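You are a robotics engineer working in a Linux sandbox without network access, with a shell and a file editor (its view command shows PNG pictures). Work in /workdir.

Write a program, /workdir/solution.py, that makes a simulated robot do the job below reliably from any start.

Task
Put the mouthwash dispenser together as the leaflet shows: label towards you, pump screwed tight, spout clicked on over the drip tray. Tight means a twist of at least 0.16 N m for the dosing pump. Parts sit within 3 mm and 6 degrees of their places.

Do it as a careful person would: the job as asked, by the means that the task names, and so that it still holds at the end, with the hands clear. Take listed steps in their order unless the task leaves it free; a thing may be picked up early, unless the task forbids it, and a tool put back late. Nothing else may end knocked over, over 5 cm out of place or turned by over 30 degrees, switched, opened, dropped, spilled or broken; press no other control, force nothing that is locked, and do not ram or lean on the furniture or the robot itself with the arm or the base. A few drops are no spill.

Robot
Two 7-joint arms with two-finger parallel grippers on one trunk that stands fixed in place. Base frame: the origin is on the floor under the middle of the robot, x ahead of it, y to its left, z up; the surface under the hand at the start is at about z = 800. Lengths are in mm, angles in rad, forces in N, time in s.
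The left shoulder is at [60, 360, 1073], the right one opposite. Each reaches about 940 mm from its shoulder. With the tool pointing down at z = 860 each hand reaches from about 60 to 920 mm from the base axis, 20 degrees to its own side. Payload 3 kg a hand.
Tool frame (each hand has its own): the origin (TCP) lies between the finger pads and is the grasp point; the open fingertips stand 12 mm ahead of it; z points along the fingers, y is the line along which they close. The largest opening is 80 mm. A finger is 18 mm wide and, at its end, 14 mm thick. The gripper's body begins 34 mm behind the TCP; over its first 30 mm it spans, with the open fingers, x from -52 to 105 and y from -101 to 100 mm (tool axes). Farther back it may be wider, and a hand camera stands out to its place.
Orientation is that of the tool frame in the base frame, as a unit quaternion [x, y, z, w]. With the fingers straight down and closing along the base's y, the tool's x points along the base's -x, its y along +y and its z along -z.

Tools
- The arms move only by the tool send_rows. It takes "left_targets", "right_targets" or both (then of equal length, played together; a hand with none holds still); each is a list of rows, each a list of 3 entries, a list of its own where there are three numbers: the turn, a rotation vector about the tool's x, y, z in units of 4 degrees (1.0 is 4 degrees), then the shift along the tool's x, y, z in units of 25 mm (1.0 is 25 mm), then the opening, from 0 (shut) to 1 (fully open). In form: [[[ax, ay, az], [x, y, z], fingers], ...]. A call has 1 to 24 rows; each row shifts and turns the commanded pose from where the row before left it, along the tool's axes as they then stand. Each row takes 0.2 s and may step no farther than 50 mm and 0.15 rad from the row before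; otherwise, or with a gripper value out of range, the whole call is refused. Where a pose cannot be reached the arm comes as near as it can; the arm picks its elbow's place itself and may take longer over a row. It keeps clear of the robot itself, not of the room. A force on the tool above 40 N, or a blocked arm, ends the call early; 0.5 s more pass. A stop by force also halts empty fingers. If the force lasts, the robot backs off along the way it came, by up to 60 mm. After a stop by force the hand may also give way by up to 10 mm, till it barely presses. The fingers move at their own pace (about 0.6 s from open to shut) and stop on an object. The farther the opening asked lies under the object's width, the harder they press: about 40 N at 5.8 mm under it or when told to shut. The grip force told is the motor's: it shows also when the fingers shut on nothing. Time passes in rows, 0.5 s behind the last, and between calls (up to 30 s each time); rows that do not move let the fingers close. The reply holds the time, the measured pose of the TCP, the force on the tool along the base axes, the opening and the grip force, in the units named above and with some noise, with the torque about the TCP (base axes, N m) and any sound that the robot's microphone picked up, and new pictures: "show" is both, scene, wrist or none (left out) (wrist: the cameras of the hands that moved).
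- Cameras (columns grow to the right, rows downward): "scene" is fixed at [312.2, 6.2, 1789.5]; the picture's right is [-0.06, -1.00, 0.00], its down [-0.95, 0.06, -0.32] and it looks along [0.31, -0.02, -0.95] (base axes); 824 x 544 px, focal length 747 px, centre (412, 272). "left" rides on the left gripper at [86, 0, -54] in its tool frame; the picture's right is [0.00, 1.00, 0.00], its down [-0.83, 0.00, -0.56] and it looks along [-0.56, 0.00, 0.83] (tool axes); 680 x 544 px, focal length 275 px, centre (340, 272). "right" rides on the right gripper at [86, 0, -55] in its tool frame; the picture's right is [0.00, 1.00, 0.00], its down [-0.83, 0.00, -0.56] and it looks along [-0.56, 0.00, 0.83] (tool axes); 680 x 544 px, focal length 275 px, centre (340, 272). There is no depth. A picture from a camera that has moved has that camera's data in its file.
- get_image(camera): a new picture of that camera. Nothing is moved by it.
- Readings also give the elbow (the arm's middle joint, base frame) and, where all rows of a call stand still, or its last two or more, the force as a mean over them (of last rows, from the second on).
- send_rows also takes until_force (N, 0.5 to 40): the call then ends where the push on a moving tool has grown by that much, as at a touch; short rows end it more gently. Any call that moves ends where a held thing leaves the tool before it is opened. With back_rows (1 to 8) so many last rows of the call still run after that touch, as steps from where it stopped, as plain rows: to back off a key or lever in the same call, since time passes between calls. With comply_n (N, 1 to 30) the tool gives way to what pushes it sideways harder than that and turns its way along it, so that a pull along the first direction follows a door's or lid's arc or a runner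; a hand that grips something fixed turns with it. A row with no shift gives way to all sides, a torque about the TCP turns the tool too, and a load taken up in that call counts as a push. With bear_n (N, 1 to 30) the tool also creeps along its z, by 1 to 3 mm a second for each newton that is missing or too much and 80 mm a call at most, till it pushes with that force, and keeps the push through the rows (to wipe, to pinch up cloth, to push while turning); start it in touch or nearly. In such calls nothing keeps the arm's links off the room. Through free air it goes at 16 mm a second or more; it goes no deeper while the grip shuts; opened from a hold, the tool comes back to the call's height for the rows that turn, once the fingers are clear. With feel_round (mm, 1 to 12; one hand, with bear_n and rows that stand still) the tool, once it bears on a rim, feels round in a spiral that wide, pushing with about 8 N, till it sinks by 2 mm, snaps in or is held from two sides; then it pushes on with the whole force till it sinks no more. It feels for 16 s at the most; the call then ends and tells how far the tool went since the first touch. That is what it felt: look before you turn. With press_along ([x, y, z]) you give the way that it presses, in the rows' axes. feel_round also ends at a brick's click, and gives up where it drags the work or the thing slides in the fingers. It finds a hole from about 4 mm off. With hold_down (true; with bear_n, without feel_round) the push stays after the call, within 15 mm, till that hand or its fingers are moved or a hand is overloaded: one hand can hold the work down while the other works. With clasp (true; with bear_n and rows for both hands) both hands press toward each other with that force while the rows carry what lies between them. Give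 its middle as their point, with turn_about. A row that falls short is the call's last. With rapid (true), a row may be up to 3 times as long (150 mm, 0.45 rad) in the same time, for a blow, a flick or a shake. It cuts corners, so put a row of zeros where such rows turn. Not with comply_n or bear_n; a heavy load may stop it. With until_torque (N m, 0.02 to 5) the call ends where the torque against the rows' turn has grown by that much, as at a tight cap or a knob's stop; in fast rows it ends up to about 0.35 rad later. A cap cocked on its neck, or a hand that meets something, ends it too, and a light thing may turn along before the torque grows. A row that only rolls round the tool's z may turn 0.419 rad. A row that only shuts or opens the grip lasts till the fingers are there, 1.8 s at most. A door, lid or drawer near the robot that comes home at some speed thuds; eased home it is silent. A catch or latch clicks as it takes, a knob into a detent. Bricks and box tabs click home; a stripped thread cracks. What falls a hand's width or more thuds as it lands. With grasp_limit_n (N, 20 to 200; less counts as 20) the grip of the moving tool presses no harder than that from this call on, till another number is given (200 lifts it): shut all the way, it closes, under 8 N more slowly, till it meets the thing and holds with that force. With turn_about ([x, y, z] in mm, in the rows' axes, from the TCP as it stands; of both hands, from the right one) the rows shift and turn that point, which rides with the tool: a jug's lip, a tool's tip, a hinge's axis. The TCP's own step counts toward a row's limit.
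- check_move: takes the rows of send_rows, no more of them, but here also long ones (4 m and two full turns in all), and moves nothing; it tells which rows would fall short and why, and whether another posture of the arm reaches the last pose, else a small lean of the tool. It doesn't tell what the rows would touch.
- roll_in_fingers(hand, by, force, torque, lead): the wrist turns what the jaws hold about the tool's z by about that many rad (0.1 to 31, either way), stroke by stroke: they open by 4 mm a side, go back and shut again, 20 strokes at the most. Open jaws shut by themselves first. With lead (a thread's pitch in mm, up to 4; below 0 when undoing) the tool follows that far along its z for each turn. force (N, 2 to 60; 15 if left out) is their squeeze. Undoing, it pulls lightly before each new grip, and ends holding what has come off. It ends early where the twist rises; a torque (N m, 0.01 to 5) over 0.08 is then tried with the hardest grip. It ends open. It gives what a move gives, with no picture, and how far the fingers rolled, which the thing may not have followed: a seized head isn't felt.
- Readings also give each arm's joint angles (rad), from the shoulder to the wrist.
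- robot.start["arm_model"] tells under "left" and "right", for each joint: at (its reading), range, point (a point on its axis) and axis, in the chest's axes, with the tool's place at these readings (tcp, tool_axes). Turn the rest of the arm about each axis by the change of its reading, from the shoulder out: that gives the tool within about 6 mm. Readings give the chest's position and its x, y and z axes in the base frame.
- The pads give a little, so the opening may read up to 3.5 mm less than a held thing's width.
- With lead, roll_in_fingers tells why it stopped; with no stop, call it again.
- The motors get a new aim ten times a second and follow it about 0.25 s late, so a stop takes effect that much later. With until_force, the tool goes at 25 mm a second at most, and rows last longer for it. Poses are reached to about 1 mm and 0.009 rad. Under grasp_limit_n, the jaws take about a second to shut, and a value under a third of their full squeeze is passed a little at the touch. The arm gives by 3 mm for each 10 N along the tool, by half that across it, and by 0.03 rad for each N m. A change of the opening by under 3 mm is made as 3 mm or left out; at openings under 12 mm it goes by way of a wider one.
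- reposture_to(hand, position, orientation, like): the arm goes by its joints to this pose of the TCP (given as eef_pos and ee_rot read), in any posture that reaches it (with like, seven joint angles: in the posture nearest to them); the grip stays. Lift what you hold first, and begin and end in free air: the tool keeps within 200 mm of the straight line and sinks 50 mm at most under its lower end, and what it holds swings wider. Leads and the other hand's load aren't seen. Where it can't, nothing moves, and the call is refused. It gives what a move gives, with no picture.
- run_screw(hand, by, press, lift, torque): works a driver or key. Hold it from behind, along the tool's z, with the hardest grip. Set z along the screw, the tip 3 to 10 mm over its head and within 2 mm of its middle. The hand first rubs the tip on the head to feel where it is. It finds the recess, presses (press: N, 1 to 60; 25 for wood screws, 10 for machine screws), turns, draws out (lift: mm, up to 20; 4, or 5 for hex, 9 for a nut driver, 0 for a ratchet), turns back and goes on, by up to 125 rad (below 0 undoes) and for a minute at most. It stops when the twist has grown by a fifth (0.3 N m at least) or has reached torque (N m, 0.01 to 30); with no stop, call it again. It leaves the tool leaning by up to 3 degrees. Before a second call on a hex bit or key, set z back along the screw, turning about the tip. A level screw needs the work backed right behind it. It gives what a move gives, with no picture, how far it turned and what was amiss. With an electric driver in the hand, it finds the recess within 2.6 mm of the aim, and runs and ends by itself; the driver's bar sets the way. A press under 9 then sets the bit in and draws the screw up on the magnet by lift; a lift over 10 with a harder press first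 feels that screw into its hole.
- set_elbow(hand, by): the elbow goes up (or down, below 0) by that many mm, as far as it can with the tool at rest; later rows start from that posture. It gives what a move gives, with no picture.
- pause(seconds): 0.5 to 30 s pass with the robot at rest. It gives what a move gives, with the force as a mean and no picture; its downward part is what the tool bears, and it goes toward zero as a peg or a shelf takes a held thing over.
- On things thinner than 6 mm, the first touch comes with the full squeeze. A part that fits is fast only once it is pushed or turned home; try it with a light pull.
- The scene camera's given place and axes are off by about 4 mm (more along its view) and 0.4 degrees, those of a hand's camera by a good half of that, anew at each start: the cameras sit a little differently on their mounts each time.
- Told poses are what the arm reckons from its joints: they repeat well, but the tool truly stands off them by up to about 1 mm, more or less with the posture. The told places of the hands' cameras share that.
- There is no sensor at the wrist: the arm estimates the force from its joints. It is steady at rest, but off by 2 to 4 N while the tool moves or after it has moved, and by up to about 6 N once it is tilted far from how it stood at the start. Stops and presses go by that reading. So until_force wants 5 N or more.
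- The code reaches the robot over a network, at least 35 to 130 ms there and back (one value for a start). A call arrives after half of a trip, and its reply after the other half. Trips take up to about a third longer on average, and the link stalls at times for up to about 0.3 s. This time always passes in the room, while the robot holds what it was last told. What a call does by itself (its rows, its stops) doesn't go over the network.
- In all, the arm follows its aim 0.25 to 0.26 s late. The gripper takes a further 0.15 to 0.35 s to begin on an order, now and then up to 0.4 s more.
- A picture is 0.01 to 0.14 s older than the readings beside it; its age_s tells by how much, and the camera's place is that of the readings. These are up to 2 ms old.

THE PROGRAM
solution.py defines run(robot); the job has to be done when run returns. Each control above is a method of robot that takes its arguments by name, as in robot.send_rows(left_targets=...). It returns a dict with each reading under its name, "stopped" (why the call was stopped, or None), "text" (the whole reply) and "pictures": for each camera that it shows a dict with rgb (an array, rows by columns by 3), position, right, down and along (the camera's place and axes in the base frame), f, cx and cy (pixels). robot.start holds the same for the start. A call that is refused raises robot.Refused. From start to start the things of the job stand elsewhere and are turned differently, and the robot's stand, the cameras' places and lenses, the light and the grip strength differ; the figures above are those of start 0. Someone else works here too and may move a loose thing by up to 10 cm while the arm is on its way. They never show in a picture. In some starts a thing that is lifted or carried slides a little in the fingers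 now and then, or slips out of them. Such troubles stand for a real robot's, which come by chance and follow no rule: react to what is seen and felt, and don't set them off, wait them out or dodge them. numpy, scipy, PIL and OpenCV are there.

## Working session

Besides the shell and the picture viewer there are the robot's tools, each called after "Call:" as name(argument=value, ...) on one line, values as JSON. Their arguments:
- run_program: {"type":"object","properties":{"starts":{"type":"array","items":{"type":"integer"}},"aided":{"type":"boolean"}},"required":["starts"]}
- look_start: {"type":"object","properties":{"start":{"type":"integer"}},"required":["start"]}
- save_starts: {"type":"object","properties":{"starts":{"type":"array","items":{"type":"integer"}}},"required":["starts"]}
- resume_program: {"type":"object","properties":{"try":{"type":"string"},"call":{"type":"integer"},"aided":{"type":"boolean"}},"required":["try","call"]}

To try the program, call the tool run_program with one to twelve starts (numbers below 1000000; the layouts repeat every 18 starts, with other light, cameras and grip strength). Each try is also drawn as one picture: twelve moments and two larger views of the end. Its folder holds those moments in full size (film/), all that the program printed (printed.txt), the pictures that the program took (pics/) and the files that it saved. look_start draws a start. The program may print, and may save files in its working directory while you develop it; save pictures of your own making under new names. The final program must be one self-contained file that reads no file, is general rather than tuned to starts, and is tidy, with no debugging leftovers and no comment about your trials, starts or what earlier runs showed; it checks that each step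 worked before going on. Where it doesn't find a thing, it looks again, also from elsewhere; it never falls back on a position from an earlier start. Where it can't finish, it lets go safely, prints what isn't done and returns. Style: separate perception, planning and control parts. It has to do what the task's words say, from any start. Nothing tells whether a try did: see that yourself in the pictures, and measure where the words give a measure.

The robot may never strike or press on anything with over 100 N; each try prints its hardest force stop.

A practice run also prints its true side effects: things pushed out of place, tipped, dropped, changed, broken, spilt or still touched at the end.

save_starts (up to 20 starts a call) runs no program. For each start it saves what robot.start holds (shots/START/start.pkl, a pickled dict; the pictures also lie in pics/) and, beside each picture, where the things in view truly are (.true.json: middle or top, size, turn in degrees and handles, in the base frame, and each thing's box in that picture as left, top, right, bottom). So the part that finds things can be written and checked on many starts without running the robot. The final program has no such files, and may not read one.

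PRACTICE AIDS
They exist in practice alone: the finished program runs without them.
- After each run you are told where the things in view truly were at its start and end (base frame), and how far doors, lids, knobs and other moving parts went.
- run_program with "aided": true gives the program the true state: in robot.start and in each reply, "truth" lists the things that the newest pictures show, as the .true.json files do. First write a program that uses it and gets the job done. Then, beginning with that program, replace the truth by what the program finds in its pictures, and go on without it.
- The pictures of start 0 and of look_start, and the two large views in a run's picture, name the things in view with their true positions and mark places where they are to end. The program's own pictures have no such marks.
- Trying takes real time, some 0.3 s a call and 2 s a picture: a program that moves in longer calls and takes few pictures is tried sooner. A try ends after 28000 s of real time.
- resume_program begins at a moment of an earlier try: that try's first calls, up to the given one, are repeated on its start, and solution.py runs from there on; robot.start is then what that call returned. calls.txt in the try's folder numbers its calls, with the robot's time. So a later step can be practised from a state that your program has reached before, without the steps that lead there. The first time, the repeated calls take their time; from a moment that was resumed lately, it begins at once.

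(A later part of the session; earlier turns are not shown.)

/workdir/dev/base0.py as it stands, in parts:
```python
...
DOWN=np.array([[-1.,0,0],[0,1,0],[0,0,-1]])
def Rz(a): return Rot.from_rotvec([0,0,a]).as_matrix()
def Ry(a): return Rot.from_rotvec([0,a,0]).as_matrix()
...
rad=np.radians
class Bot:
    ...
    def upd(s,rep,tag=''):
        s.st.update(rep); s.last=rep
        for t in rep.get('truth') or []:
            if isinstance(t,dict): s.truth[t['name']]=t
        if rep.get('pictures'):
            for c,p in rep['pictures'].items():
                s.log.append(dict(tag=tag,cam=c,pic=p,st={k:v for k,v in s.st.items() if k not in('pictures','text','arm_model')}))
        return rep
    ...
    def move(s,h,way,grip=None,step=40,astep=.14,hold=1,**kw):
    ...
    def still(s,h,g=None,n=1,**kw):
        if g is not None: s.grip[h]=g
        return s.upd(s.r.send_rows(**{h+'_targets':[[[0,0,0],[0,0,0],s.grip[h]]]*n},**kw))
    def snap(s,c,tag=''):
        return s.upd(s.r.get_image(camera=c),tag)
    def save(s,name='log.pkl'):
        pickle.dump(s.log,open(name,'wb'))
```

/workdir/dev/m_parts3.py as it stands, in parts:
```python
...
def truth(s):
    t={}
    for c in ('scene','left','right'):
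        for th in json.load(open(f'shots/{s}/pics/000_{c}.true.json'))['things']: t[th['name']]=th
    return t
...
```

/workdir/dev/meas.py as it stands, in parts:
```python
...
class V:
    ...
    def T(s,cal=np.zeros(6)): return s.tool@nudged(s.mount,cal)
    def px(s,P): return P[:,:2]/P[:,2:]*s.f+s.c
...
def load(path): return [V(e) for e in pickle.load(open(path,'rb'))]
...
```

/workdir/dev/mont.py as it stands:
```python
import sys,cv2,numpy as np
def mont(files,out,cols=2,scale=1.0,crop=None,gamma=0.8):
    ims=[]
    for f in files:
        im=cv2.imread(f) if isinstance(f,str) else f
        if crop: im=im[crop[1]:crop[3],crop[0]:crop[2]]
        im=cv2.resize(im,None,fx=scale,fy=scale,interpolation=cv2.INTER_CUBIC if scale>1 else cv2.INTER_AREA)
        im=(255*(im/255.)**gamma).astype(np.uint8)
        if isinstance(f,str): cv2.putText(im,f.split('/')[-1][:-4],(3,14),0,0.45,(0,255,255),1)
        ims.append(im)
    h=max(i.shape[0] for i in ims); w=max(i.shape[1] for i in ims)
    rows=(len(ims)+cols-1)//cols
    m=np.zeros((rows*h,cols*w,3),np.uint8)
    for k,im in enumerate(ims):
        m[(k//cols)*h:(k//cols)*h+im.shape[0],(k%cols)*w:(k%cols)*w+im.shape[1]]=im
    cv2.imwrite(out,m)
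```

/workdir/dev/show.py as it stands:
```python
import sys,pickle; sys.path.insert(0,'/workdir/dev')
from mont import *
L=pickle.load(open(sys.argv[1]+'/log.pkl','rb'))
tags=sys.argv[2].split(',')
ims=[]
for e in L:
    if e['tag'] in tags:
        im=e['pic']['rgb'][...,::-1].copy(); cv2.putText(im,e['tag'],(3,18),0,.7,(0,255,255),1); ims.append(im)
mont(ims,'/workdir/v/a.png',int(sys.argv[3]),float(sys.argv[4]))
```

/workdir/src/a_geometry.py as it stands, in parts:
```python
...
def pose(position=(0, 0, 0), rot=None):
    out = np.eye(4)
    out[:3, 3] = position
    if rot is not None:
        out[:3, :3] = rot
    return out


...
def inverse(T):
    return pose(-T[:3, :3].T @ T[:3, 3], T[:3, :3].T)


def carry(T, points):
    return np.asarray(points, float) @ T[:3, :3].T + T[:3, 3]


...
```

View /workdir/v/a.png

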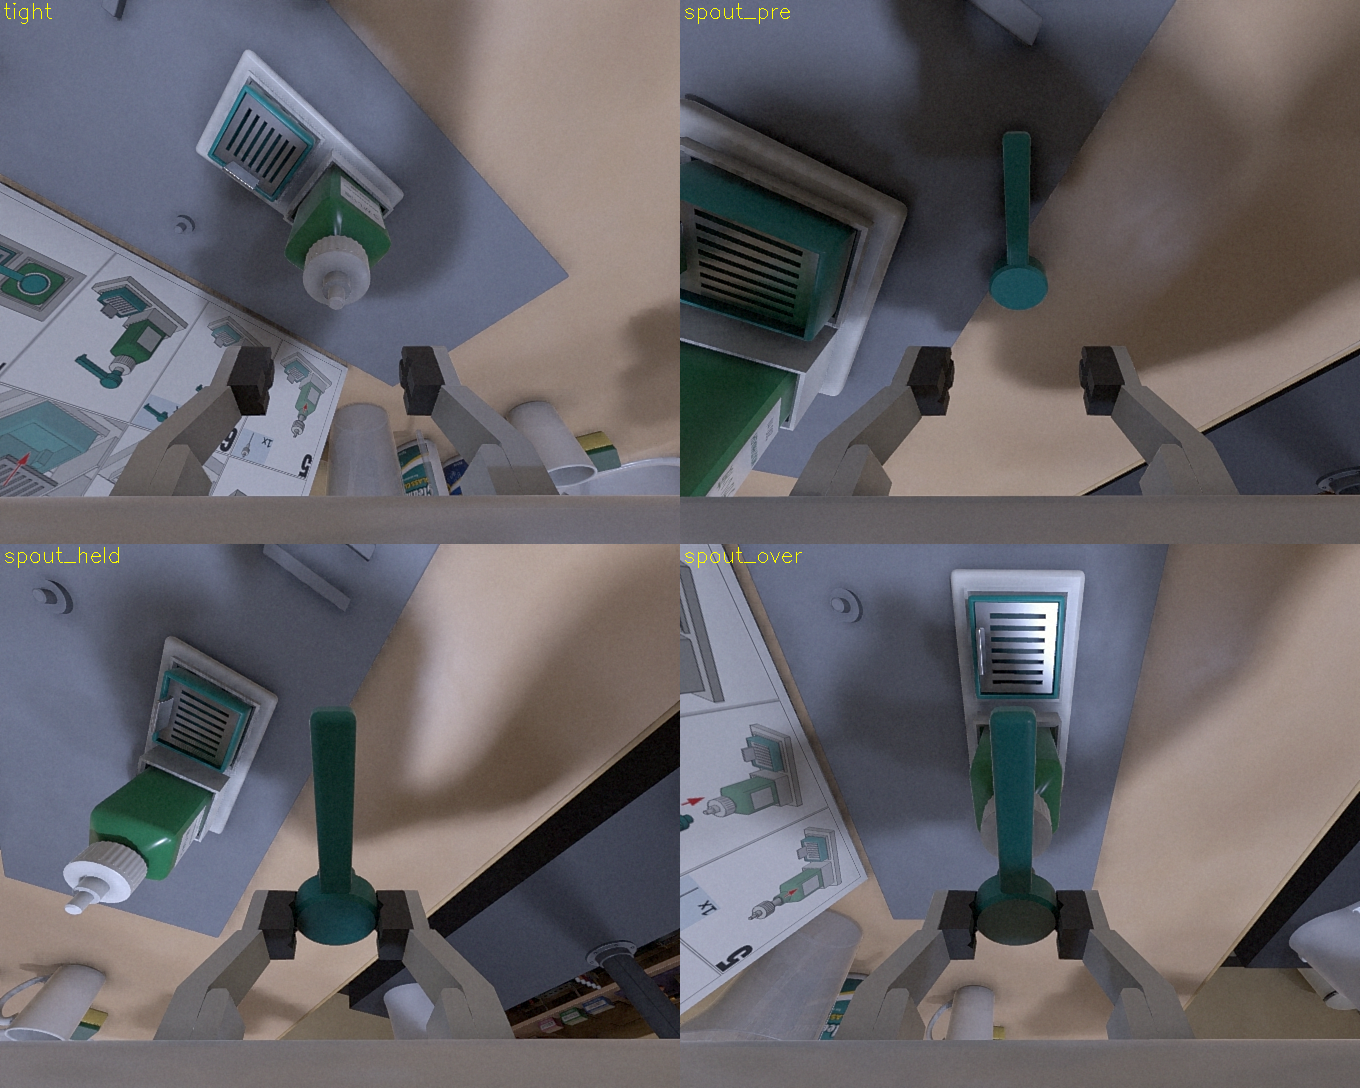

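```bash
cd /workdir && cat > dev/e8.py <<'EOF'
def run(robot):
    b=Bot(robot); R='right'; b.grip[R]=0.
    def D(yaw): return Rz(rad(yaw))@DOWN
    def up(p,d): return np.array(p,float)+[0,0,d]
    def extra(rep): return [l for l in rep['text'].split('\n') if not l.startswith(('left','right','chest'))]
    b.move(R,[([650.3,-24.2,985],D(90))],hold=2)
    for k in range(22):
        rep=b.upd(robot.send_rows(right_targets=[[[0,0,0],[0,0,1/25],0]]+[[[0,0,0],[0,0,0],0]]*2))
        t=''
        if k%3==2:
            b.snap(R,'k%d'%k); t=[(b.truth[n]['centre'],b.truth[n]['foot_top_z'],b.truth[n]['tilt']) for n in ('pump spout','dosing pump')]
        print(k,rep['right_eef_pos'],rep['right_ft_force'],rep['right_gripper_width'],extra(rep),t)
        if rep['right_ft_force'][2]>33 or rep['stopped']: break
    b.still(R,.6); b.move(R,[([650,-24.2,1020],D(90))],hold=2); b.snap(R,'done'); print([(b.truth[n]) for n in ('pump spout','dosing pump')])
    b.save()
EOF
cat dev/base0.py dev/e8.py > solution.py
```

```text
(no output)
```

Call:
resume_program(try="010_start5", call=120, aided=true)

```text
start 5: the program ran to its end; ended at 347 s after 33 calls; force stops 0; side effects: none; picture: runs/011_start5/film.png
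truly, at the start (base frame, mm): drip tray middle [571.0, 136.0, 820.0], turned 108.0 degrees; drip grate middle [681.0, 79.0, 820.0], turned 65.0 degrees; square mouthwash bottle middle [739.0, 165.0, 865.0], turned 75.0 degrees; dosing pump middle [671.0, -174.0, 822.0], turned 177.0 degrees; pump spout middle [561.0, -151.0, 812.0], turned -60.0 degrees; dispenser stand middle [650.0, -60.0, 830.0], turned -90.0 degrees; grey work board middle [690.0, -60.0, 857.0], turned -90.0 degrees; mug middle [750.0, 470.0, 847.0], turned 0.0 degrees
truly, at the end (base frame, mm): drip tray middle [650.0, -96.0, 834.0], turned 90.0 degrees; drip grate middle [651.0, -96.0, 849.0], turned -90.0 degrees; square mouthwash bottle middle [651.0, -24.0, 879.0], turned -90.0 degrees; dosing pump middle [651.0, -24.0, 896.0], turned -149.0 degrees; pump spout middle [651.0, -52.0, 961.0], turned -90.0 degrees; dispenser stand middle [650.0, -60.0, 830.0], turned -90.0 degrees; grey work board middle [690.0, -60.0, 857.0], turned -90.0 degrees; dispenser leaflet middle [933.0, -60.0, 933.0], turned -90.0 degrees; mug middle [750.0, 470.0, 847.0], turned 0.0 degrees; measuring jug middle [920.0, 270.0, 872.0], turned 140.0 degrees
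4]
0 [650.3, -24.4, 984.5] [0.1, -0.7, 0.0] 28.6 ['clock: 319.5'] 
1 [650.3, -24.5, 983.7] [0.5, -0.7, 0.6] 28.6 ['clock: 320.7'] 
2 [650.4, -24.4, 982.7] [0.6, -0.4, -0.3] 28.6 ['clock: 321.8'] [([650.0, -52.0, 970.0], [958.0, 982.0], 1), ([650.0, -24.0, 896.0], [834.0, 958.0], 0)]
3 [650.4, -24.4, 981.6] [-0.1, -0.4, 0.9] 28.6 ['clock: 323.0'] 
4 [650.4, -24.4, 980.9] [0.7, -0.4, 1.5] 28.6 ['clock: 324.1'] 
5 [650.3, -24.3, 980.7] [0.6, -0.3, 2.7] 28.6 ['clock: 325.3'] [([650.0, -52.0, 968.0], [956.0, 980.0], 1), ([650.0, -24.0, 896.0], [834.0, 958.0], 0)]
6 [650.0, -24.4, 978.5] [-0.4, 0.8, 0.7] 28.6 ['clock: 326.5'] 
7 [650.4, -24.4, 977.5] [-1.0, -1.1, -0.2] 28.6 ['clock: 327.6'] 
8 [650.2, -24.4, 976.3] [-1.6, -1.3, 0.1] 28.6 ['clock: 328.7'] [([650.0, -52.0, 964.0], [952.0, 975.0], 1), ([650.0, -24.0, 896.0], [834.0, 958.0], 0)]
9 [650.6, -24.3, 975.3] [-1.3, -1.2, 0.5] 28.6 ['clock: 329.9'] 
10 [650.6, -24.2, 974.3] [-1.1, -0.1, 0.8] 28.6 ['clock: 331.1'] 
11 [650.6, -24.1, 974.0] [-1.1, -0.1, 1.5] 28.6 ['clock: 332.2'] [([651.0, -52.0, 961.0], [949.0, 973.0], 0), ([650.0, -24.0, 896.0], [834.0, 958.0], 0)]
12 [650.6, -24.0, 973.8] [-1.0, -0.2, 2.2] 28.6 ['clock: 333.4'] 
13 [650.5, -24.0, 973.6] [-1.3, -0.5, 4.1] 28.6 ['clock: 334.5'] 
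14 [650.6, -24.0, 973.5] [-1.5, -0.9, 5.8] 28.6 ['clock: 335.7'] [([651.0, -52.0, 960.0], [949.0, 972.0], 0), ([651.0, -24.0, 896.0], [834.0, 958.0], 0)]
15 [650.8, -23.9, 973.4] [-2.0, -1.1, 7.6] 28.6 ['clock: 336.9'] 
16 [650.9, -23.8, 973.4] [-2.3, -1.3, 9.2] 28.6 ['clock: 338.0'] 
17 [651.0, -23.7, 973.4] [-2.7, -1.5, 10.9] 28.6 ['clock: 339.1'] [([651.0, -51.0, 960.0], [949.0, 972.0], 0), ([651.0, -24.0, 896.0], [834.0, 958.0], 0)]
18 [650.8, -23.8, 973.3] [-2.1, -1.1, 12.6] 28.6 ['clock: 340.3'] 
19 [650.9, -23.7, 973.3] [-2.0, -1.9, 13.9] 28.6 ['clock: 341.4'] 
20 [650.9, -23.7, 973.2] [-2.0, -1.8, 15.5] 28.6 ['clock: 342.6'] [([651.0, -51.0, 960.0], [949.0, 971.0], 0), ([651.0, -24.0, 896.0], [834.0, 958.0], 0)]
21 [651.0, -23.7, 973.2] [-2.1, -1.9, 17.2] 28.6 ['clock: 343.8'] 
move right [ 650.   -24.2 1020. ] err [  0.1  -0.7 -10.5] [ 0.    0.   -0.16] F [0.3, -1.7, -1.2] w 47.6 q [0.3, 0.464, 0.26, 1.6, -0.129, 1.094, -0.974]
[{'name': 'pump spout', 'centre': [651.0, -52.0, 961.0], 'size': [85.0, 30.0, 22.0], 'yaw': -90.0, 'tilt': 0, 'foot_top_z': [949.0, 972.0]}, {'name': 'dosing pump', 'centre': [651.0, -24.0, 896.0], 'size': [35.0, 35.0, 124.0], 'yaw': -149.0, 'tilt': 0, 'foot_top_z': [834.0, 958.0]}]
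```

```bash
cd /workdir; cat runs/011_start5/printed.txt | cut -c1-300; tail -2 runs/011_start5/calls.txt
```

```text
move right [650.3 -24.2 985. ] err [ 0.2 -0.5  0.7] [ 0.24  0.41 -0.16] F [-0.5, 0.3, -2.6] w 28.6 q [0.302, 0.492, 0.255, 1.618, -0.131, 1.052, -0.974]
0 [650.3, -24.4, 984.5] [0.1, -0.7, 0.0] 28.6 ['clock: 319.5'] 
1 [650.3, -24.5, 983.7] [0.5, -0.7, 0.6] 28.6 ['clock: 320.7'] 
2 [650.4, -24.4, 982.7] [0.6, -0.4, -0.3] 28.6 ['clock: 321.8'] [([650.0, -52.0, 970.0], [958.0, 982.0], 1), ([650.0, -24.0, 896.0], [834.0, 958.0], 0)]
3 [650.4, -24.4, 981.6] [-0.1, -0.4, 0.9] 28.6 ['clock: 323.0'] 
4 [650.4, -24.4, 980.9] [0.7, -0.4, 1.5] 28.6 ['clock: 324.1'] 
5 [650.3, -24.3, 980.7] [0.6, -0.3, 2.7] 28.6 ['clock: 325.3'] [([650.0, -52.0, 968.0], [956.0, 980.0], 1), ([650.0, -24.0, 896.0], [834.0, 958.0], 0)]
6 [650.0, -24.4, 978.5] [-0.4, 0.8, 0.7] 28.6 ['clock: 326.5'] 
7 [650.4, -24.4, 977.5] [-1.0, -1.1, -0.2] 28.6 ['clock: 327.6'] 
8 [650.2, -24.4, 976.3] [-1.6, -1.3, 0.1] 28.6 ['clock: 328.7'] [([650.0, -52.0, 964.0], [952.0, 975.0], 1), ([650.0, -24.0, 896.0], [834.0, 958.0], 0)]
9 [650.6, -24.3, 975.3] [-1.3, -1.2, 0.5] 28.6 ['clock: 329.9'] 
10 [650.6, -24.2, 974.3] [-1.1, -0.1, 0.8] 28.6 ['clock: 331.1'] 
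11 [650.6, -24.1, 974.0] [-1.1, -0.1, 1.5] 28.6 ['clock: 332.2'] [([651.0, -52.0, 961.0], [949.0, 973.0], 0), ([650.0, -24.0, 896.0], [834.0, 958.0], 0)]
12 [650.6, -24.0, 973.8] [-1.0, -0.2, 2.2] 28.6 ['clock: 333.4'] 
13 [650.5, -24.0, 973.6] [-1.3, -0.5, 4.1] 28.6 ['clock: 334.5'] 
14 [650.6, -24.0, 973.5] [-1.5, -0.9, 5.8] 28.6 ['clock: 335.7'] [([651.0, -52.0, 960.0], [949.0, 972.0], 0), ([651.0, -24.0, 896.0], [834.0, 958.0], 0)]
15 [650.8, -23.9, 973.4] [-2.0, -1.1, 7.6] 28.6 ['clock: 336.9'] 
16 [650.9, -23.8, 973.4] [-2.3, -1.3, 9.2] 28.6 ['clock: 338.0'] 
17 [651.0, -23.7, 973.4] [-2.7, -1.5, 10.9] 28.6 ['clock: 339.1'] [([651.0, -51.0, 960.0], [949.0, 972.0], 0), ([651.0, -24.0, 896.0], [834.0, 958.0], 0)]
18 [650.8, -23.8, 973.3] [-2.1, -1.1, 12.6] 28.6 ['clock: 340.3'] 
19 [650.9, -23.7, 973.3] [-2.0, -1.9, 13.9] 28.6 ['clock: 341.4'] 
20 [650.9, -23.7, 973.2] [-2.0, -1.8, 15.5] 28.6 ['clock: 342.6'] [([651.0, -51.0, 960.0], [949.0, 971.0], 0), ([651.0, -24.0, 896.0], [834.0, 958.0], 0)]
21 [651.0, -23.7, 973.2] [-2.1, -1.9, 17.2] 28.6 ['clock: 343.8'] 
move right [ 650.   -24.2 1020. ] err [  0.1  -0.7 -10.5] [ 0.    0.   -0.16] F [0.3, -1.7, -1.2] w 47.6 q [0.3, 0.464, 0.26, 1.6, -0.129, 1.094, -0.974]
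[{'name': 'pump spout', 'centre': [651.0, -52.0, 961.0], 'size': [85.0, 30.0, 22.0], 'yaw': -90.0, 'tilt': 0, 'foot_top_z': [949.0, 972.0]}, {'name': 'dosing pump', 'centre': [651.0, -24.0, 896.0], 'size': [35.0, 35.0, 124.0], 'yaw': -149.0, 'tilt': 0, 'foot_top_z': [834.0, 958.0]}]
152 347.2 s send_rows
153 347.2 s get_image
```

```bash
cd /workdir && cat > dev/e9.py <<'EOF'
def run(robot):
    b=Bot(robot); R='right'; b.grip[R]=0.
    def D(yaw): return Rz(rad(yaw))@DOWN
    def extra(rep): return [l for l in rep['text'].split('\n') if not l.startswith(('left_','right_','chest'))]
    b.move(R,[([650.3,-24.2,985],D(90))],hold=2)
    b.upd(robot.send_rows(right_targets=[[[0,0,0],[0,0,2/25],0]]*9))
    for k in range(20):
        rep=b.upd(robot.send_rows(right_targets=[[[0,0,0],[0,0,1/25],0]]+[[[0,0,0],[0,0,0],0]]*2))
        t=''
        if k%3==2:
            b.snap(R,'k%d'%k); t=[(b.truth[n]['centre'],b.truth[n]['foot_top_z'],b.truth[n]['tilt']) for n in ('pump spout','dosing pump')]
        print(k,rep['right_eef_pos'],rep['right_ft_force'],rep['right_gripper_width'],extra(rep),t, [k for k in rep if not k.startswith(('left_','right_'))])
        if rep['right_ft_force'][2]>36 or rep['stopped']: break
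    b.upd(robot.send_rows(right_targets=[[[0,0,0],[0,0,-rep['right_ft_force'][2]/1.6/25/4],0]]*4))
    for k in range(8):
        rep=b.upd(robot.send_rows(right_targets=[[[0,0,0],[0,0,-1/25],0]]+[[[0,0,0],[0,0,0],0]]*2))
        print(k,rep['right_eef_pos'],rep['right_ft_force'],rep['right_gripper_width'],extra(rep))
    b.snap(R,'pulled'); print([(b.truth[n]) for n in ('pump spout','dosing pump','square mouthwash bottle')])
    b.save()
EOF
cat dev/base0.py dev/e9.py > solution.py
```

```text
(no output)
```

Call:
resume_program(try="010_start5", call=120, aided=true)

```text
start 5: the program ran to its end; ended at 351 s after 34 calls; force stops 0; side effects: gd head is still touched; picture: runs/012_start5/film.png
truly, at the start (base frame, mm): drip tray middle [571.0, 136.0, 820.0], turned 108.0 degrees; drip grate middle [681.0, 79.0, 820.0], turned 65.0 degrees; square mouthwash bottle middle [739.0, 165.0, 865.0], turned 75.0 degrees; dosing pump middle [671.0, -174.0, 822.0], turned 177.0 degrees; pump spout middle [561.0, -151.0, 812.0], turned -60.0 degrees; dispenser stand middle [650.0, -60.0, 830.0], turned -90.0 degrees; grey work board middle [690.0, -60.0, 857.0], turned -90.0 degrees; mug middle [750.0, 470.0, 847.0], turned 0.0 degrees
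truly, at the end (base frame, mm): drip tray middle [651.0, -96.0, 834.0], turned 90.0 degrees; drip grate middle [651.0, -96.0, 849.0], turned -90.0 degrees; square mouthwash bottle middle [650.0, -25.0, 889.0], turned -90.0 degrees; dosing pump middle [650.0, -25.0, 905.0], turned -149.0 degrees; pump spout middle [651.0, -52.0, 968.0], turned -90.0 degrees; dispenser stand middle [650.0, -60.0, 830.0], turned -90.0 degrees; grey work board middle [690.0, -60.0, 857.0], turned -90.0 degrees; dispenser leaflet middle [933.0, -60.0, 933.0], turned -90.0 degrees; mug middle [750.0, 470.0, 847.0], turned 0.0 degrees; measuring jug middle [920.0, 270.0, 872.0], turned 140.0 degrees
k', "right joints allow a turn about the tool's z of", 'chest position', 'chest axes', 'truth', 'pictures']
14 [651.7, -22.8, 972.1] [-5.3, -3.3, 33.9] 28.6 ['clock: 338.0', "right joints allow a turn about the tool's z of: [3.316, -2.967]"] [([652.0, -50.0, 959.0], [948.0, 971.0], 0), ([651.0, -23.0, 896.0], [834.0, 958.0], 0)] ['stopped', 'text', 'clock', "right joints allow a turn about the tool's z of", 'chest position', 'chest axes', 'truth', 'pictures']
15 [651.8, -22.7, 972.0] [-6.0, -3.8, 35.6] 28.7 ['clock: 339.2', "right joints allow a turn about the tool's z of: [3.316, -2.967]"]  ['stopped', 'text', 'clock', "right joints allow a turn about the tool's z of", 'chest position', 'chest axes', 'truth', 'pictures']
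16 [651.9, -22.6, 972.0] [-6.7, -4.1, 37.3] 28.7 ['clock: 340.3', "right joints allow a turn about the tool's z of: [3.316, -2.967]"]  ['stopped', 'text', 'clock', "right joints allow a turn about the tool's z of", 'chest position', 'chest axes', 'truth', 'pictures']
0 [651.6, -24.2, 974.5] [-0.2, -0.8, -1.1] 28.7 ['clock: 342.8', "right joints allow a turn about the tool's z of: [3.316, -2.967]"]
1 [651.2, -23.9, 974.9] [-0.4, -0.8, -3.8] 28.7 ['clock: 343.9', "right joints allow a turn about the tool's z of: [3.316, -2.967]"]
2 [651.3, -24.3, 976.1] [-0.4, -0.4, -3.0] 28.7 ['clock: 345.1', "right joints allow a turn about the tool's z of: [3.316, -2.967]"]
3 [651.4, -24.4, 977.0] [-0.8, -1.1, -2.3] 28.7 ['clock: 346.2', "right joints allow a turn about the tool's z of: [3.316, -2.967]"]
4 [651.5, -24.1, 977.8] [-0.3, -2.2, -1.6] 28.7 ['clock: 347.4', "right joints allow a turn about the tool's z of: [3.316, -2.967]"]
5 [651.6, -24.3, 978.7] [-0.2, -2.5, -1.9] 28.7 ['clock: 348.5', "right joints allow a turn about the tool's z of: [3.316, -2.967]"]
6 [651.3, -23.9, 980.4] [0.6, -2.1, -2.4] 28.7 ['clock: 349.6', "right joints allow a turn about the tool's z of: [3.316, -2.967]"]
7 [651.2, -24.6, 981.1] [-0.3, 0.0, -1.7] 28.7 ['clock: 350.8', "right joints allow a turn about the tool's z of: [3.316, -2.967]"]
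[{'name': 'pump spout', 'centre': [651.0, -52.0, 968.0], 'size': [85.0, 30.0, 22.0], 'yaw': -90.0, 'tilt': 1, 'foot_top_z': [957.0, 980.0]}, {'name': 'dosing pump', 'centre': [650.0, -25.0, 905.0], 'size': [35.0, 35.0, 124.0], 'yaw': -149.0, 'tilt': 1, 'foot_top_z': [843.0, 967.0]}, {'name': 'square mouthwash bottle', 'centre': [650.0, -25.0, 889.0], 'size': [52.0, 52.0, 113.0], 'yaw': -90.0, 'tilt': 1, 'foot_top_z': [832.0, 945.0]}]
```

```bash
cd /workdir; cat runs/012_start5/printed.txt | cut -c1-330; tail -2 runs/012_start5/calls.txt
```

```text
move right [650.3 -24.2 985. ] err [ 0.5 -0.5 -0.2] [ 0.24  0.41 -0.16] F [-0.3, 1.0, -2.4] w 28.6 q [0.302, 0.494, 0.255, 1.618, -0.131, 1.052, -0.974]
0 [650.8, -23.7, 973.5] [-2.1, -2.7, 12.4] 28.6 ['clock: 321.9', "right joints allow a turn about the tool's z of: [3.316, -2.967]"]  ['stopped', 'text', 'clock', "right joints allow a turn about the tool's z of", 'chest position', 'chest axes', 'truth', 'pictures']
1 [650.7, -23.8, 973.5] [-1.7, -1.5, 14.2] 28.6 ['clock: 323.0', "right joints allow a turn about the tool's z of: [3.316, -2.967]"]  ['stopped', 'text', 'clock', "right joints allow a turn about the tool's z of", 'chest position', 'chest axes', 'truth', 'pictures']
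2 [650.7, -23.8, 973.4] [-1.7, -1.4, 15.7] 28.6 ['clock: 324.1', "right joints allow a turn about the tool's z of: [3.316, -2.967]"] [([651.0, -51.0, 960.0], [949.0, 971.0], 0), ([651.0, -24.0, 896.0], [834.0, 958.0], 0)] ['stopped', 'text', 'clock', "right joints allow a turn about the tool's z of", 'chest position', 'chest axe
3 [650.8, -23.7, 973.3] [-1.9, -1.6, 17.3] 28.6 ['clock: 325.3', "right joints allow a turn about the tool's z of: [3.316, -2.967]"]  ['stopped', 'text', 'clock', "right joints allow a turn about the tool's z of", 'chest position', 'chest axes', 'truth', 'pictures']
4 [651.0, -23.5, 973.3] [-2.3, -1.9, 18.9] 28.5 ['clock: 326.4', "right joints allow a turn about the tool's z of: [3.316, -2.967]"]  ['stopped', 'text', 'clock', "right joints allow a turn about the tool's z of", 'chest position', 'chest axes', 'truth', 'pictures']
5 [651.3, -23.5, 973.1] [-2.7, -2.3, 20.5] 28.5 ['clock: 327.6', "right joints allow a turn about the tool's z of: [3.316, -2.967]"] [([651.0, -51.0, 960.0], [949.0, 971.0], 0), ([651.0, -24.0, 896.0], [834.0, 958.0], 0)] ['stopped', 'text', 'clock', "right joints allow a turn about the tool's z of", 'chest position', 'chest axe
6 [651.2, -23.2, 972.3] [-2.9, -3.3, 20.5] 28.6 ['clock: 328.8', "right joints allow a turn about the tool's z of: [3.316, -2.967]", 'heard: snap']  ['stopped', 'text', 'clock', "right joints allow a turn about the tool's z of", 'chest position', 'chest axes', 'heard', 'truth', 'pictures']
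7 [651.4, -23.0, 972.3] [-3.5, -3.4, 23.0] 28.6 ['clock: 329.9', "right joints allow a turn about the tool's z of: [3.316, -2.967]"]  ['stopped', 'text', 'clock', "right joints allow a turn about the tool's z of", 'chest position', 'chest axes', 'truth', 'pictures']
8 [651.2, -23.2, 972.2] [-2.7, -1.9, 24.4] 28.6 ['clock: 331.1', "right joints allow a turn about the tool's z of: [3.316, -2.967]"] [([651.0, -51.0, 959.0], [948.0, 970.0], 0), ([651.0, -23.0, 896.0], [834.0, 958.0], 0)] ['stopped', 'text', 'clock', "right joints allow a turn about the tool's z of", 'chest position', 'chest axe
9 [651.4, -22.9, 972.2] [-3.9, -3.2, 26.3] 28.6 ['clock: 332.2', "right joints allow a turn about the tool's z of: [3.316, -2.967]"]  ['stopped', 'text', 'clock', "right joints allow a turn about the tool's z of", 'chest position', 'chest axes', 'truth', 'pictures']
10 [651.4, -23.0, 972.2] [-3.5, -2.3, 27.7] 28.6 ['clock: 333.4', "right joints allow a turn about the tool's z of: [3.316, -2.967]"]  ['stopped', 'text', 'clock', "right joints allow a turn about the tool's z of", 'chest position', 'chest axes', 'truth', 'pictures']
11 [651.5, -22.9, 972.2] [-4.4, -2.5, 29.1] 28.6 ['clock: 334.5', "right joints allow a turn about the tool's z of: [3.316, -2.967]"] [([651.0, -50.0, 959.0], [948.0, 971.0], 0), ([651.0, -23.0, 896.0], [834.0, 958.0], 0)] ['stopped', 'text', 'clock', "right joints allow a turn about the tool's z of", 'chest position', 'chest ax
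12 [651.6, -22.9, 972.1] [-4.4, -2.7, 30.7] 28.6 ['clock: 335.7', "right joints allow a turn about the tool's z of: [3.316, -2.967]"]  ['stopped', 'text', 'clock', "right joints allow a turn about the tool's z of", 'chest position', 'chest axes', 'truth', 'pictures']
13 [651.6, -22.9, 972.1] [-4.8, -2.9, 32.3] 28.6 ['clock: 336.9', "right joints allow a turn about the tool's z of: [3.316, -2.967]"]  ['stopped', 'text', 'clock', "right joints allow a turn about the tool's z of", 'chest position', 'chest axes', 'truth', 'pictures']
14 [651.7, -22.8, 972.1] [-5.3, -3.3, 33.9] 28.6 ['clock: 338.0', "right joints allow a turn about the tool's z of: [3.316, -2.967]"] [([652.0, -50.0, 959.0], [948.0, 971.0], 0), ([651.0, -23.0, 896.0], [834.0, 958.0], 0)] ['stopped', 'text', 'clock', "right joints allow a turn about the tool's z of", 'chest position', 'chest ax
15 [651.8, -22.7, 972.0] [-6.0, -3.8, 35.6] 28.7 ['clock: 339.2', "right joints allow a turn about the tool's z of: [3.316, -2.967]"]  ['stopped', 'text', 'clock', "right joints allow a turn about the tool's z of", 'chest position', 'chest axes', 'truth', 'pictures']
16 [651.9, -22.6, 972.0] [-6.7, -4.1, 37.3] 28.7 ['clock: 340.3', "right joints allow a turn about the tool's z of: [3.316, -2.967]"]  ['stopped', 'text', 'clock', "right joints allow a turn about the tool's z of", 'chest position', 'chest axes', 'truth', 'pictures']
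0 [651.6, -24.2, 974.5] [-0.2, -0.8, -1.1] 28.7 ['clock: 342.8', "right joints allow a turn about the tool's z of: [3.316, -2.967]"]
1 [651.2, -23.9, 974.9] [-0.4, -0.8, -3.8] 28.7 ['clock: 343.9', "right joints allow a turn about the tool's z of: [3.316, -2.967]"]
2 [651.3, -24.3, 976.1] [-0.4, -0.4, -3.0] 28.7 ['clock: 345.1', "right joints allow a turn about the tool's z of: [3.316, -2.967]"]
3 [651.4, -24.4, 977.0] [-0.8, -1.1, -2.3] 28.7 ['clock: 346.2', "right joints allow a turn about the tool's z of: [3.316, -2.967]"]
4 [651.5, -24.1, 977.8] [-0.3, -2.2, -1.6] 28.7 ['clock: 347.4', "right joints allow a turn about the tool's z of: [3.316, -2.967]"]
5 [651.6, -24.3, 978.7] [-0.2, -2.5, -1.9] 28.7 ['clock: 348.5', "right joints allow a turn about the tool's z of: [3.316, -2.967]"]
6 [651.3, -23.9, 980.4] [0.6, -2.1, -2.4] 28.7 ['clock: 349.6', "right joints allow a turn about the tool's z of: [3.316, -2.967]"]
7 [651.2, -24.6, 981.1] [-0.3, 0.0, -1.7] 28.7 ['clock: 350.8', "right joints allow a turn about the tool's z of: [3.316, -2.967]"]
[{'name': 'pump spout', 'centre': [651.0, -52.0, 968.0], 'size': [85.0, 30.0, 22.0], 'yaw': -90.0, 'tilt': 1, 'foot_top_z': [957.0, 980.0]}, {'name': 'dosing pump', 'centre': [650.0, -25.0, 905.0], 'size': [35.0, 35.0, 124.0], 'yaw': -149.0, 'tilt': 1, 'foot_top_z': [843.0, 967.0]}, {'name': 'square mouthwash bottle', 'centre': 
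153 350.8 s send_rows
154 350.8 s get_image
```

```bash
cd /workdir && cat > dev/e10.py <<'EOF'
def run(robot):
    b=Bot(robot); L,R='left','right'
    def D(yaw): return Rz(rad(yaw))@DOWN
    RL=Rz(rad(-90))@Ry(rad(-45))@DOWN
    b.move(L,[([480,230,1060],D(-90)),([480,160,1060],RL)],hold=2)
    for yaw in (0,90,180):
        b.move(R,[([480,-110,1000],D(yaw))],hold=2); b.snap(L,'h%d'%yaw)
    b.move(R,[([480,-110,1000],D(90)),([480,-110,1000],D(-90))],hold=2); b.snap(L,'h270')
    b.save()
EOF
cat dev/base0.py dev/e10.py > solution.py
cat > dev/layouts.py <<'EOF'
import json,pickle,numpy as np
out={}
for s in range(18):
    t={}
    for k in (s,s+18):
        for c in ('scene','left','right'):
            for th in json.load(open(f'/workdir/shots/{k}/pics/000_{c}.true.json'))['things']:
                t[th['name']]=th
    out[s]=t
    B=np.array(t['grey work board']['centre'])
    print(s,B[:2],' | '.join(f"{n.split()[-1]} {np.array(t[n]['centre'][:2])-B[:2]} z{t[n]['foot_top_z'][0]:.0f} y{t[n]['yaw']:.0f} t{t[n]['tilt']}" if n in t else n+' ?' for n in ('drip tray','drip grate','square mouthwash bottle','dosing pump','pump spout')))
pickle.dump(out,open('/workdir/dev/layouts.pkl','wb'))
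names={n for t in out.values() for n in t}
for n in names:
    r=[(tuple(np.array(t[n]['centre'])-np.r_[t['grey work board']['centre'][:2],0]),tuple(t[n]['size']),t[n]['yaw']) for t in out.values() if n in t]
    if len(set(r))<6: print(n,len(r),{(tuple(map(float,a)),b,c) for a,b,c in r})
EOF
python dev/layouts.py
```

```text
0 [640.  40.] tray [96. 32.] z809 y88 t0 | grate [ -48. -131.] z809 y58 t9 | bottle [ -7. 134.] z809 y-119 t0 | pump [ 112. -289.] z785 y-96 t75 | spout [ 86. 171.] z802 y50 t7
1 [ 640. -110.] tray [ 27. 234.] z809 y-80 t0 | grate [ 100. -145.] z809 y80 t0 | bottle [-83. 122.] z809 y168 t0 | pump [-117. -197.] z792 y-110 t89 | spout [70. 66.] z802 y-157 t7
2 [740. -10.] tray [ 39. 218.] z809 y-75 t0 | grate [ 15. 122.] z809 y91 t0 | bottle [   4. -142.] z809 y-91 t0 | pump [  47. -258.] z794 y-22 t80 | spout [ 101. -226.] z802 y-90 t7
3 [740.  90.] tray [-146.  246.] z800 y-140 t11 | grate [-122.   47.] z809 y178 t0 | bottle [55. 94.] z809 y49 t0 | pump [-120.  -96.] z794 y-96 t80 | spout [ 57. 221.] z802 y41 t7
4 [740. -60.] tray [-47. 296.] z800 y146 t12 | grate [ -67. -207.] z809 y27 t9 | bottle [ 43. 107.] z809 y-95 t0 | pump [-120. -116.] z794 y-97 t80 | spout [-74. 152.] z802 y173 t7
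5 [690. -60.] tray [-119.  196.] z809 y108 t0 | grate [ -9. 139.] z809 y65 t0 | bottle [ 49. 225.] z809 y75 t0 | pump [ -19. -114.] z794 y177 t80 | spout [-129.  -91.] z800 y-60 t2
6 [590. -60.] tray [-139.   14.] z800 y-91 t18 | grate [ 100. -146.] z809 y77 t0 | bottle [68. 97.] z809 y-32 t0 | pump [ -25. -256.] z794 y174 t80 | spout [  91. -246.] z802 y127 t7
7 [740. -60.] tray [-104.  215.] z809 y-176 t0 | grate [-111. -164.] z808 y69 t13 | bottle [101.  81.] z809 y11 t0 | pump [   2. -209.] z794 y93 t80 | spout [ -76. -254.] z802 y-168 t7
8 [740. -10.] tray [-93. 139.] z809 y-122 t0 | grate [ -42. -132.] z809 y15 t10 | bottle [ 12. 130.] z809 y-72 t0 | pump [-117. -138.] z794 y74 t80 | spout [ 89. 106.] z802 y81 t7
9 [690.  40.] tray [-139.  155.] z800 y-16 t15 | grate [ -54. -137.] z809 y94 t12 | bottle [81. 41.] z809 y3 t0 | pump [  -2. -248.] z794 y-21 t80 | spout [ 11. 169.] z802 y-150 t7
10 [740.  90.] tray [ 57. 174.] z809 y107 t0 | grate [-141.   -3.] z800 y65 t14 | bottle [89. 73.] z809 y125 t0 | pump [ -60. -257.] z809 y85 t90 | spout [  32. -128.] z802 y179 t7
11 [ 690. -110.] tray [-110.  295.] z800 y131 t13 | grate [89. 96.] z809 y99 t0 | bottle [-58. 127.] z809 y-151 t0 | pump [111.  21.] z808 y-137 t90 | spout [ -15. -170.] z802 y124 t7
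12 [ 590. -110.] tray [ 80. 163.] z809 y-71 t0 | grate [  93. -298.] z800 y-79 t16 | bottle [83. 66.] z809 y10 t0 | pump [ -77. -205.] z802 y75 t85 | spout [-18. 211.] z802 y-166 t7
13 [ 590. -110.] tray [-39. 297.] z800 y-146 t12 | grate [51. 45.] z809 y-173 t0 | bottle [ 54. 225.] z809 y-119 t0 | pump [-136.  -12.] z785 y138 t75 | spout [ 104. -151.] z802 y-80 t7
14 [740. -10.] tray [ 21. 186.] z809 y-123 t0 | grate [53. 26.] z809 y175 t0 | bottle [-78. 270.] z809 y59 t0 | pump [  63. -296.] z785 y-136 t75 | spout [ 66. -47.] z802 y14 t7
15 [690. -10.] tray [ 92. 124.] z809 y73 t0 | grate [-112. -124.] z809 y-86 t0 | bottle [89. 14.] z809 y128 t0 | pump [ 120. -314.] z780 y-68 t80 | spout [ -13. -247.] z802 y-104 t7
16 [ 790. -110.] tray [-90. 280.] z809 y-93 t0 | grate [ -41. -138.] z809 y50 t10 | bottle [ -1. 220.] z809 y83 t0 | pump [-120. -205.] z798 y7 t89 | spout [  17. -262.] z802 y-44 t7
17 [690.  90.] tray [-145.   52.] z800 y-33 t11 | grate [-133. -125.] z809 y-104 t0 | bottle [-17. 229.] z809 y18 t0 | pump [ 50. 108.] z794 y156 t80 | spout [103. -84.] z802 y-105 t7
grey work board 18 {((0.0, 0.0, 857.0), (580.0, 270.0, 115.0), -90.0)}
dispenser stand 18 {((-40.0, 0.0, 830.0), (156.0, 84.0, 42.0), -90.0)}
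cleaning check card 16 {((-10.0, -480.0, 800.0), (148.0, 105.0, 1.0), -88.0)}
bathroom cleaner spray 2 {((220.0, 595.0, 935.0), (111.0, 58.0, 270.0), 0.0)}
dispenser leaflet 8 {((243.0, 0.0, 933.0), (420.0, 193.0, 265.0), -90.0)}
ink pad 1 {((174.0, -565.0, 807.0), (72.0, 110.0, 14.0), 0.0)}
measuring jug 13 {((230.0, 330.0, 872.0), (173.0, 120.0, 145.0), 140.0)}
pack of baby wipes 1 {((260.0, -340.0, 1436.0), (215.0, 112.0, 53.0), -90.0)}Traceback (most recent call last):
  File "/workdir/dev/layouts.py", line 15, in <module>
    r=[(tuple(np.array(t[n]['centre'])-np.r_[t['grey work board']['centre'][:2],0]),tuple(t[n]['size']),t[n]['yaw']) for t in out.values() if n in t]
                                                                                          ~~~~^^^^^^^^
KeyError: 'size'
```

Call:
run_program(starts=[5], aided=true)

```text
start 5: the program ran to its end; ended at 22 s after 10 calls; force stops 0; side effects: none; picture: runs/013_start5/film.png
truly, at the start (base frame, mm): drip tray middle [571.0, 136.0, 820.0], turned 108.0 degrees; drip grate middle [681.0, 79.0, 820.0], turned 65.0 degrees; square mouthwash bottle middle [739.0, 165.0, 865.0], turned 75.0 degrees; dosing pump middle [671.0, -174.0, 822.0], turned 177.0 degrees; pump spout middle [561.0, -151.0, 812.0], turned -60.0 degrees; dispenser stand middle [650.0, -60.0, 830.0], turned -90.0 degrees; grey work board middle [690.0, -60.0, 857.0], turned -90.0 degrees; mug middle [750.0, 470.0, 847.0], turned 0.0 degrees
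truly, at the end (base frame, mm): drip tray middle [571.0, 136.0, 820.0], turned 108.0 degrees; drip grate middle [681.0, 79.0, 820.0], turned 65.0 degrees; square mouthwash bottle middle [739.0, 165.0, 865.0], turned 75.0 degrees; dosing pump middle [671.0, -174.0, 822.0], turned 177.0 degrees; pump spout middle [561.0, -151.0, 812.0], turned -60.0 degrees; dispenser stand middle [650.0, -60.0, 830.0], turned -90.0 degrees; grey work board middle [690.0, -60.0, 857.0], turned -90.0 degrees
move left [ 480  160 1060] err [-0.2 -0.6  0.2] [ 0.1   0.33 -0.05] F [-0.3, 1.1, -1.7] w 80.0 q [0.571, -0.295, -0.326, 2.515, 0.892, 0.911, -1.894]
move right [ 480 -110 1000] err [0.1 0.1 0.4] [0. 0. 0.] F [-0.4, -2.8, -0.8] w 80.0 q [0.276, -0.087, 0.26, 2.365, 0.03, 0.86, 0.515]
move right [ 480 -110 1000] err [0.6 0.1 0.5] [ 0.    0.16 -0.16] F [-1.2, -0.8, -0.6] w 80.0 q [0.34, -0.084, 0.195, 2.36, 0.023, 0.866, -1.051]
move right [ 480 -110 1000] err [0.3 0.  0.1] [-0.23  0.    0.  ] F [-2.1, -1.8, -0.7] w 80.0 q [0.401, -0.084, 0.134, 2.363, 0.01, 0.862, -2.613]
move right [ 480 -110 1000] err [-0.1  0.   0. ] [ 0.08 -0.08 -0.  ] F [-2.5, 0.2, 0.7] w 80.0 q [0.192, -0.091, 0.342, 2.367, 0.042, 0.859, 2.075]
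```

```bash
cd /workdir && python dev/show.py runs/013_start5 h0,h90,h180,h270 2 1
```

```text
(no output)
```

View /workdir/v/a.png

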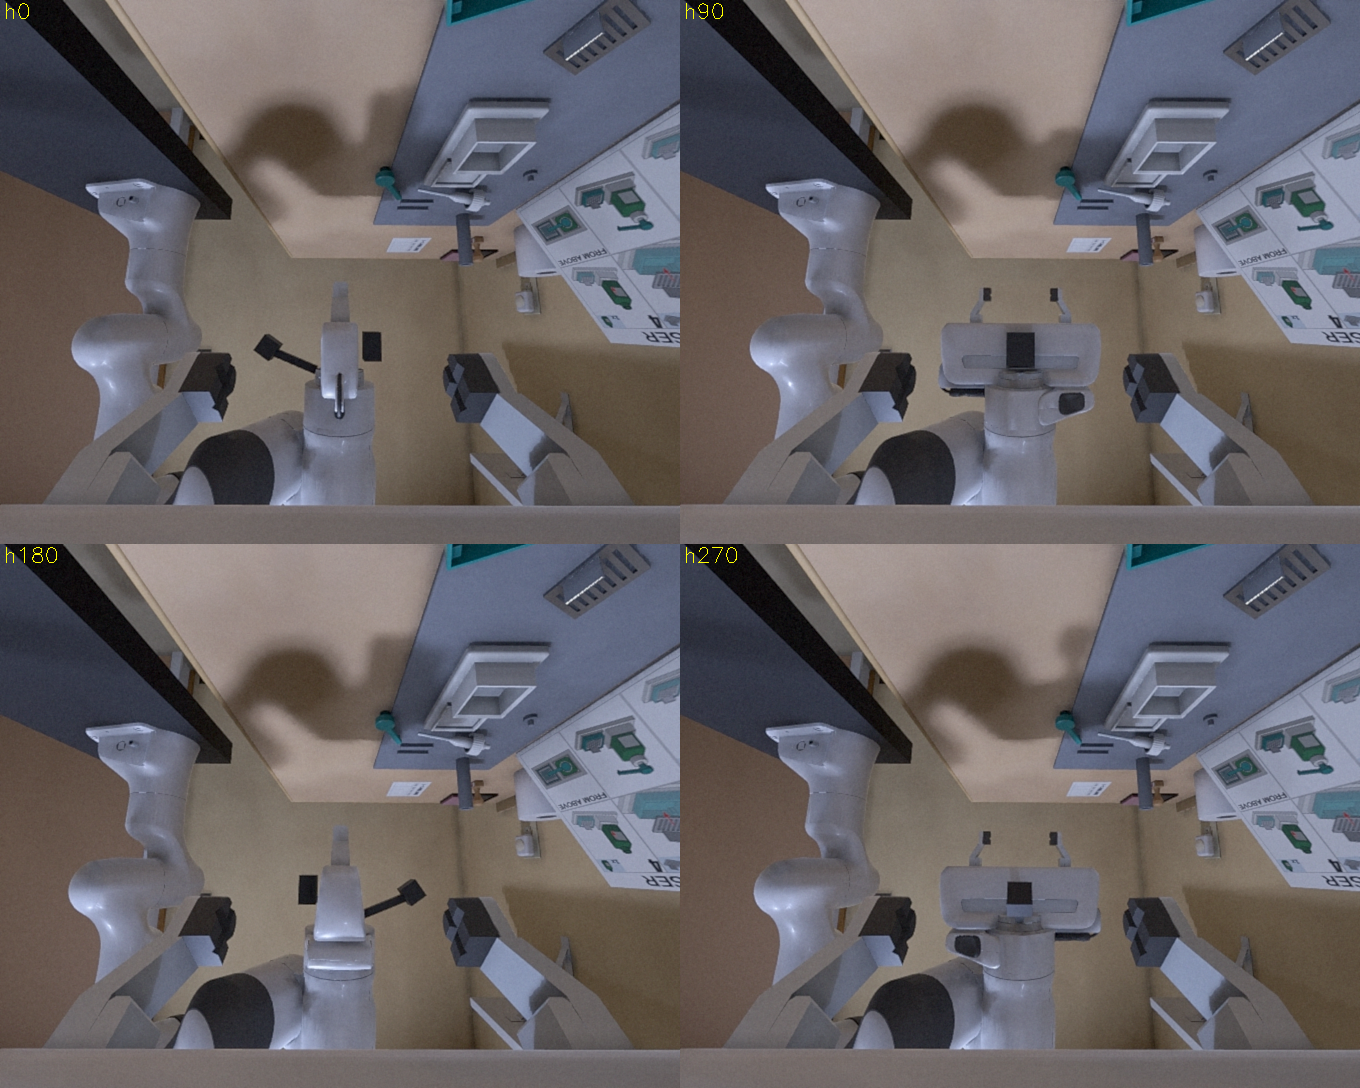

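```bash
cd /workdir && cat > dev/m_hand.py <<'EOF'
exec(open('/workdir/dev/meas.py').read())
L=pickle.load(open('/workdir/runs/013_start5/log.pkl','rb'))
boxes=[((-22,-104,-112),(22,102,-34)),((-52,-17,-84),(-22,17,-44)),((74,-17,-82),(108,17,-44)),((22,-8,-108),(80,8,-66)),((-44,-44,-255),(44,44,-100)),((-75,-75,-150),(75,75,-108)),
((-9,40,-9),(9,55,12)),((-11,45,-34),(11,67,-9))]
ims=[]
for e in L:
    if e['tag'].startswith('h'):
        v=V(e); T=pose(e['st']['right_eef_pos'],Rotation.from_quat(e['st']['right_ee_rot']).as_matrix())
        C=inverse(v.T())@T
        im=cv2.resize(v.rgb[260:500,220:460,::-1],None,fx=3,fy=3,interpolation=cv2.INTER_CUBIC); im=(255*(im/255.)**.6).astype(np.uint8).copy()
        for lo,hi in boxes:
            c=np.array(list(itertools.product(*zip(lo,hi))),float); uv=(v.px(carry(C,c))-(220,260)+.5)*3
            for i in range(8):
                for k in (1,2,4):
                    if not i&k: cv2.line(im,tuple(uv[i].astype(int)),tuple(uv[i|k].astype(int)),(0,0,255),1)
        ims.append(im)
mont(ims,'/workdir/v/a.png',2,1,gamma=1)
print(pickle.load(open('/workdir/shots/0/start.pkl','rb'))['arm_model'])
import json
seen=set()
for k in range(36):
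  for c in ('scene','left','right'):
    th=json.load(open(f'/workdir/shots/{k}/pics/000_{c}.true.json'))['things']
    B=pickle.load(open('/workdir/dev/layouts.pkl','rb'))[k%18]['grey work board']['centre']
    for t in th:
        if t['name'] in ('drip tray','drip grate','square mouthwash bottle','dosing pump','pump spout'): continue
        p=t.get('centre') or t.get('top')
        key=(t['name'],tuple(np.round(np.array(p)-[B[0],B[1],0])/5//1*5) if p else None,str(t.get('size')),t.get('yaw'))
        if key not in seen: seen.add(key); print(key[0],np.array(key[1]),key[2:])
EOF
python dev/m_hand.py
```

```text
{'left': {'at': [0.1227, 0.06091, 0.06248, 1.91812, -0.00401, 1.16221, 0.18658], 'range': [[-2.86234, 2.86234], [-1.72788, 1.72788], [-2.86234, 2.86234], [0.10472, 3.03687], [-2.86234, 2.86234], [-0.57596, 3.12414], [-3.64774, 2.07694]], 'point': [[60.0, 360.0, 0.0], [60.0, 360.0, 0.0], [79.1, 357.6, 315.4], [160.0, 342.5, 310.4], [538.6, 271.3, 233.7], [538.6, 271.3, 233.7], [625.1, 254.9, 126.8]], 'axis': [[0.0, 0.0, -1.0], [0.1225, 0.9925, 0.0], [-0.0604, 0.0075, -0.9981], [0.1841, 0.9829, -0.0038], [-0.9019, 0.1704, 0.3968], [0.1856, 0.9826, -0.0002], [-0.0004, 0.0003, 1.0]], 'slides': [False, False, False, False, False, False, False], 'tcp': [625.2, 254.9, 26.8], 'tool_axes': [[-1.0, 0.0001, -0.0004], [0.0001, 1.0, -0.0003], [0.0004, -0.0003, -1.0]]}, 'right': {'at': [0.1302, -0.12392, 0.10158, 2.09125, 0.01152, 1.17391, 0.2241], 'range': [[-2.86234, 2.86234], [-1.72788, 1.72788], [-2.86234, 2.86234], [0.10472, 3.03687], [-2.86234, 2.86234], [-0.57596, 3.12414], [-3.64774, 2.07694]], 'point': [[60.0, -360.0, 0.0], [60.0, -360.0, 0.0], [21.3, -365.1, 313.6], [100.9, -346.2, 323.7], [476.9, -258.7, 251.2], [476.9, -258.7, 251.2], [562.7, -239.1, 144.2]], 'axis':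 [[0.0, 0.0, 1.0], [-0.1298, 0.9915, 0.0], [-0.1226, -0.016, 0.9923], [-0.229, 0.9734, -0.0125], [0.8987, 0.2064, -0.3868], [-0.2246, 0.9744, -0.0019], [0.0001, -0.002, -1.0]], 'slides': [False, False, False, False, False, False, False], 'tcp': [562.7, -239.3, 44.2], 'tool_axes': [[-1.0, -0.0025, -0.0001], [-0.0025, 1.0, -0.002], [0.0001, -0.002, -1.0]]}}
dispenser stand [-40.   0. 830.] ('[156.0, 84.0, 42.0]', -90.0)
measuring jug [230. 330. 870.] ('[173.0, 120.0, 145.0]', 140.0)
grey work board [  0.   0. 855.] ('[580.0, 270.0, 115.0]', -90.0)
cleaning check card [ -10. -480.  800.] ('[148.0, 105.0, 1.0]', -88.0)
check stamp [ 160. -400.  830.] ('[34.0, 26.0, 69.0]', -90.0)
dispenser leaflet [240.   0. 930.] ('[420.0, 193.0, 265.0]', -90.0)
mug [ 60. 530. 845.] ('[116.0, 78.0, 95.0]', 0.0)
glass cleaner spray [260. 475. 935.] ('[111.0, 58.0, 270.0]', 0.0)
new toilet roll [ 270. -310.  855.] ('[110.0, 110.0, 114.0]', 0.0)
glass cleaner spray trigger [ 220.  475. 1025.] ('None', None)
bathroom cleaner spray trigger [ 180.  595. 1025.] ('None', None)
bathroom cleaner spray [220. 595. 935.] ('[111.0, 58.0, 270.0]', 0.0)
ink pad [ 170. -565.  805.] ('[72.0, 110.0, 14.0]', 0.0)
pack of baby wipes [ 260. -340. 1435.] ('[215.0, 112.0, 53.0]', -90.0)
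```

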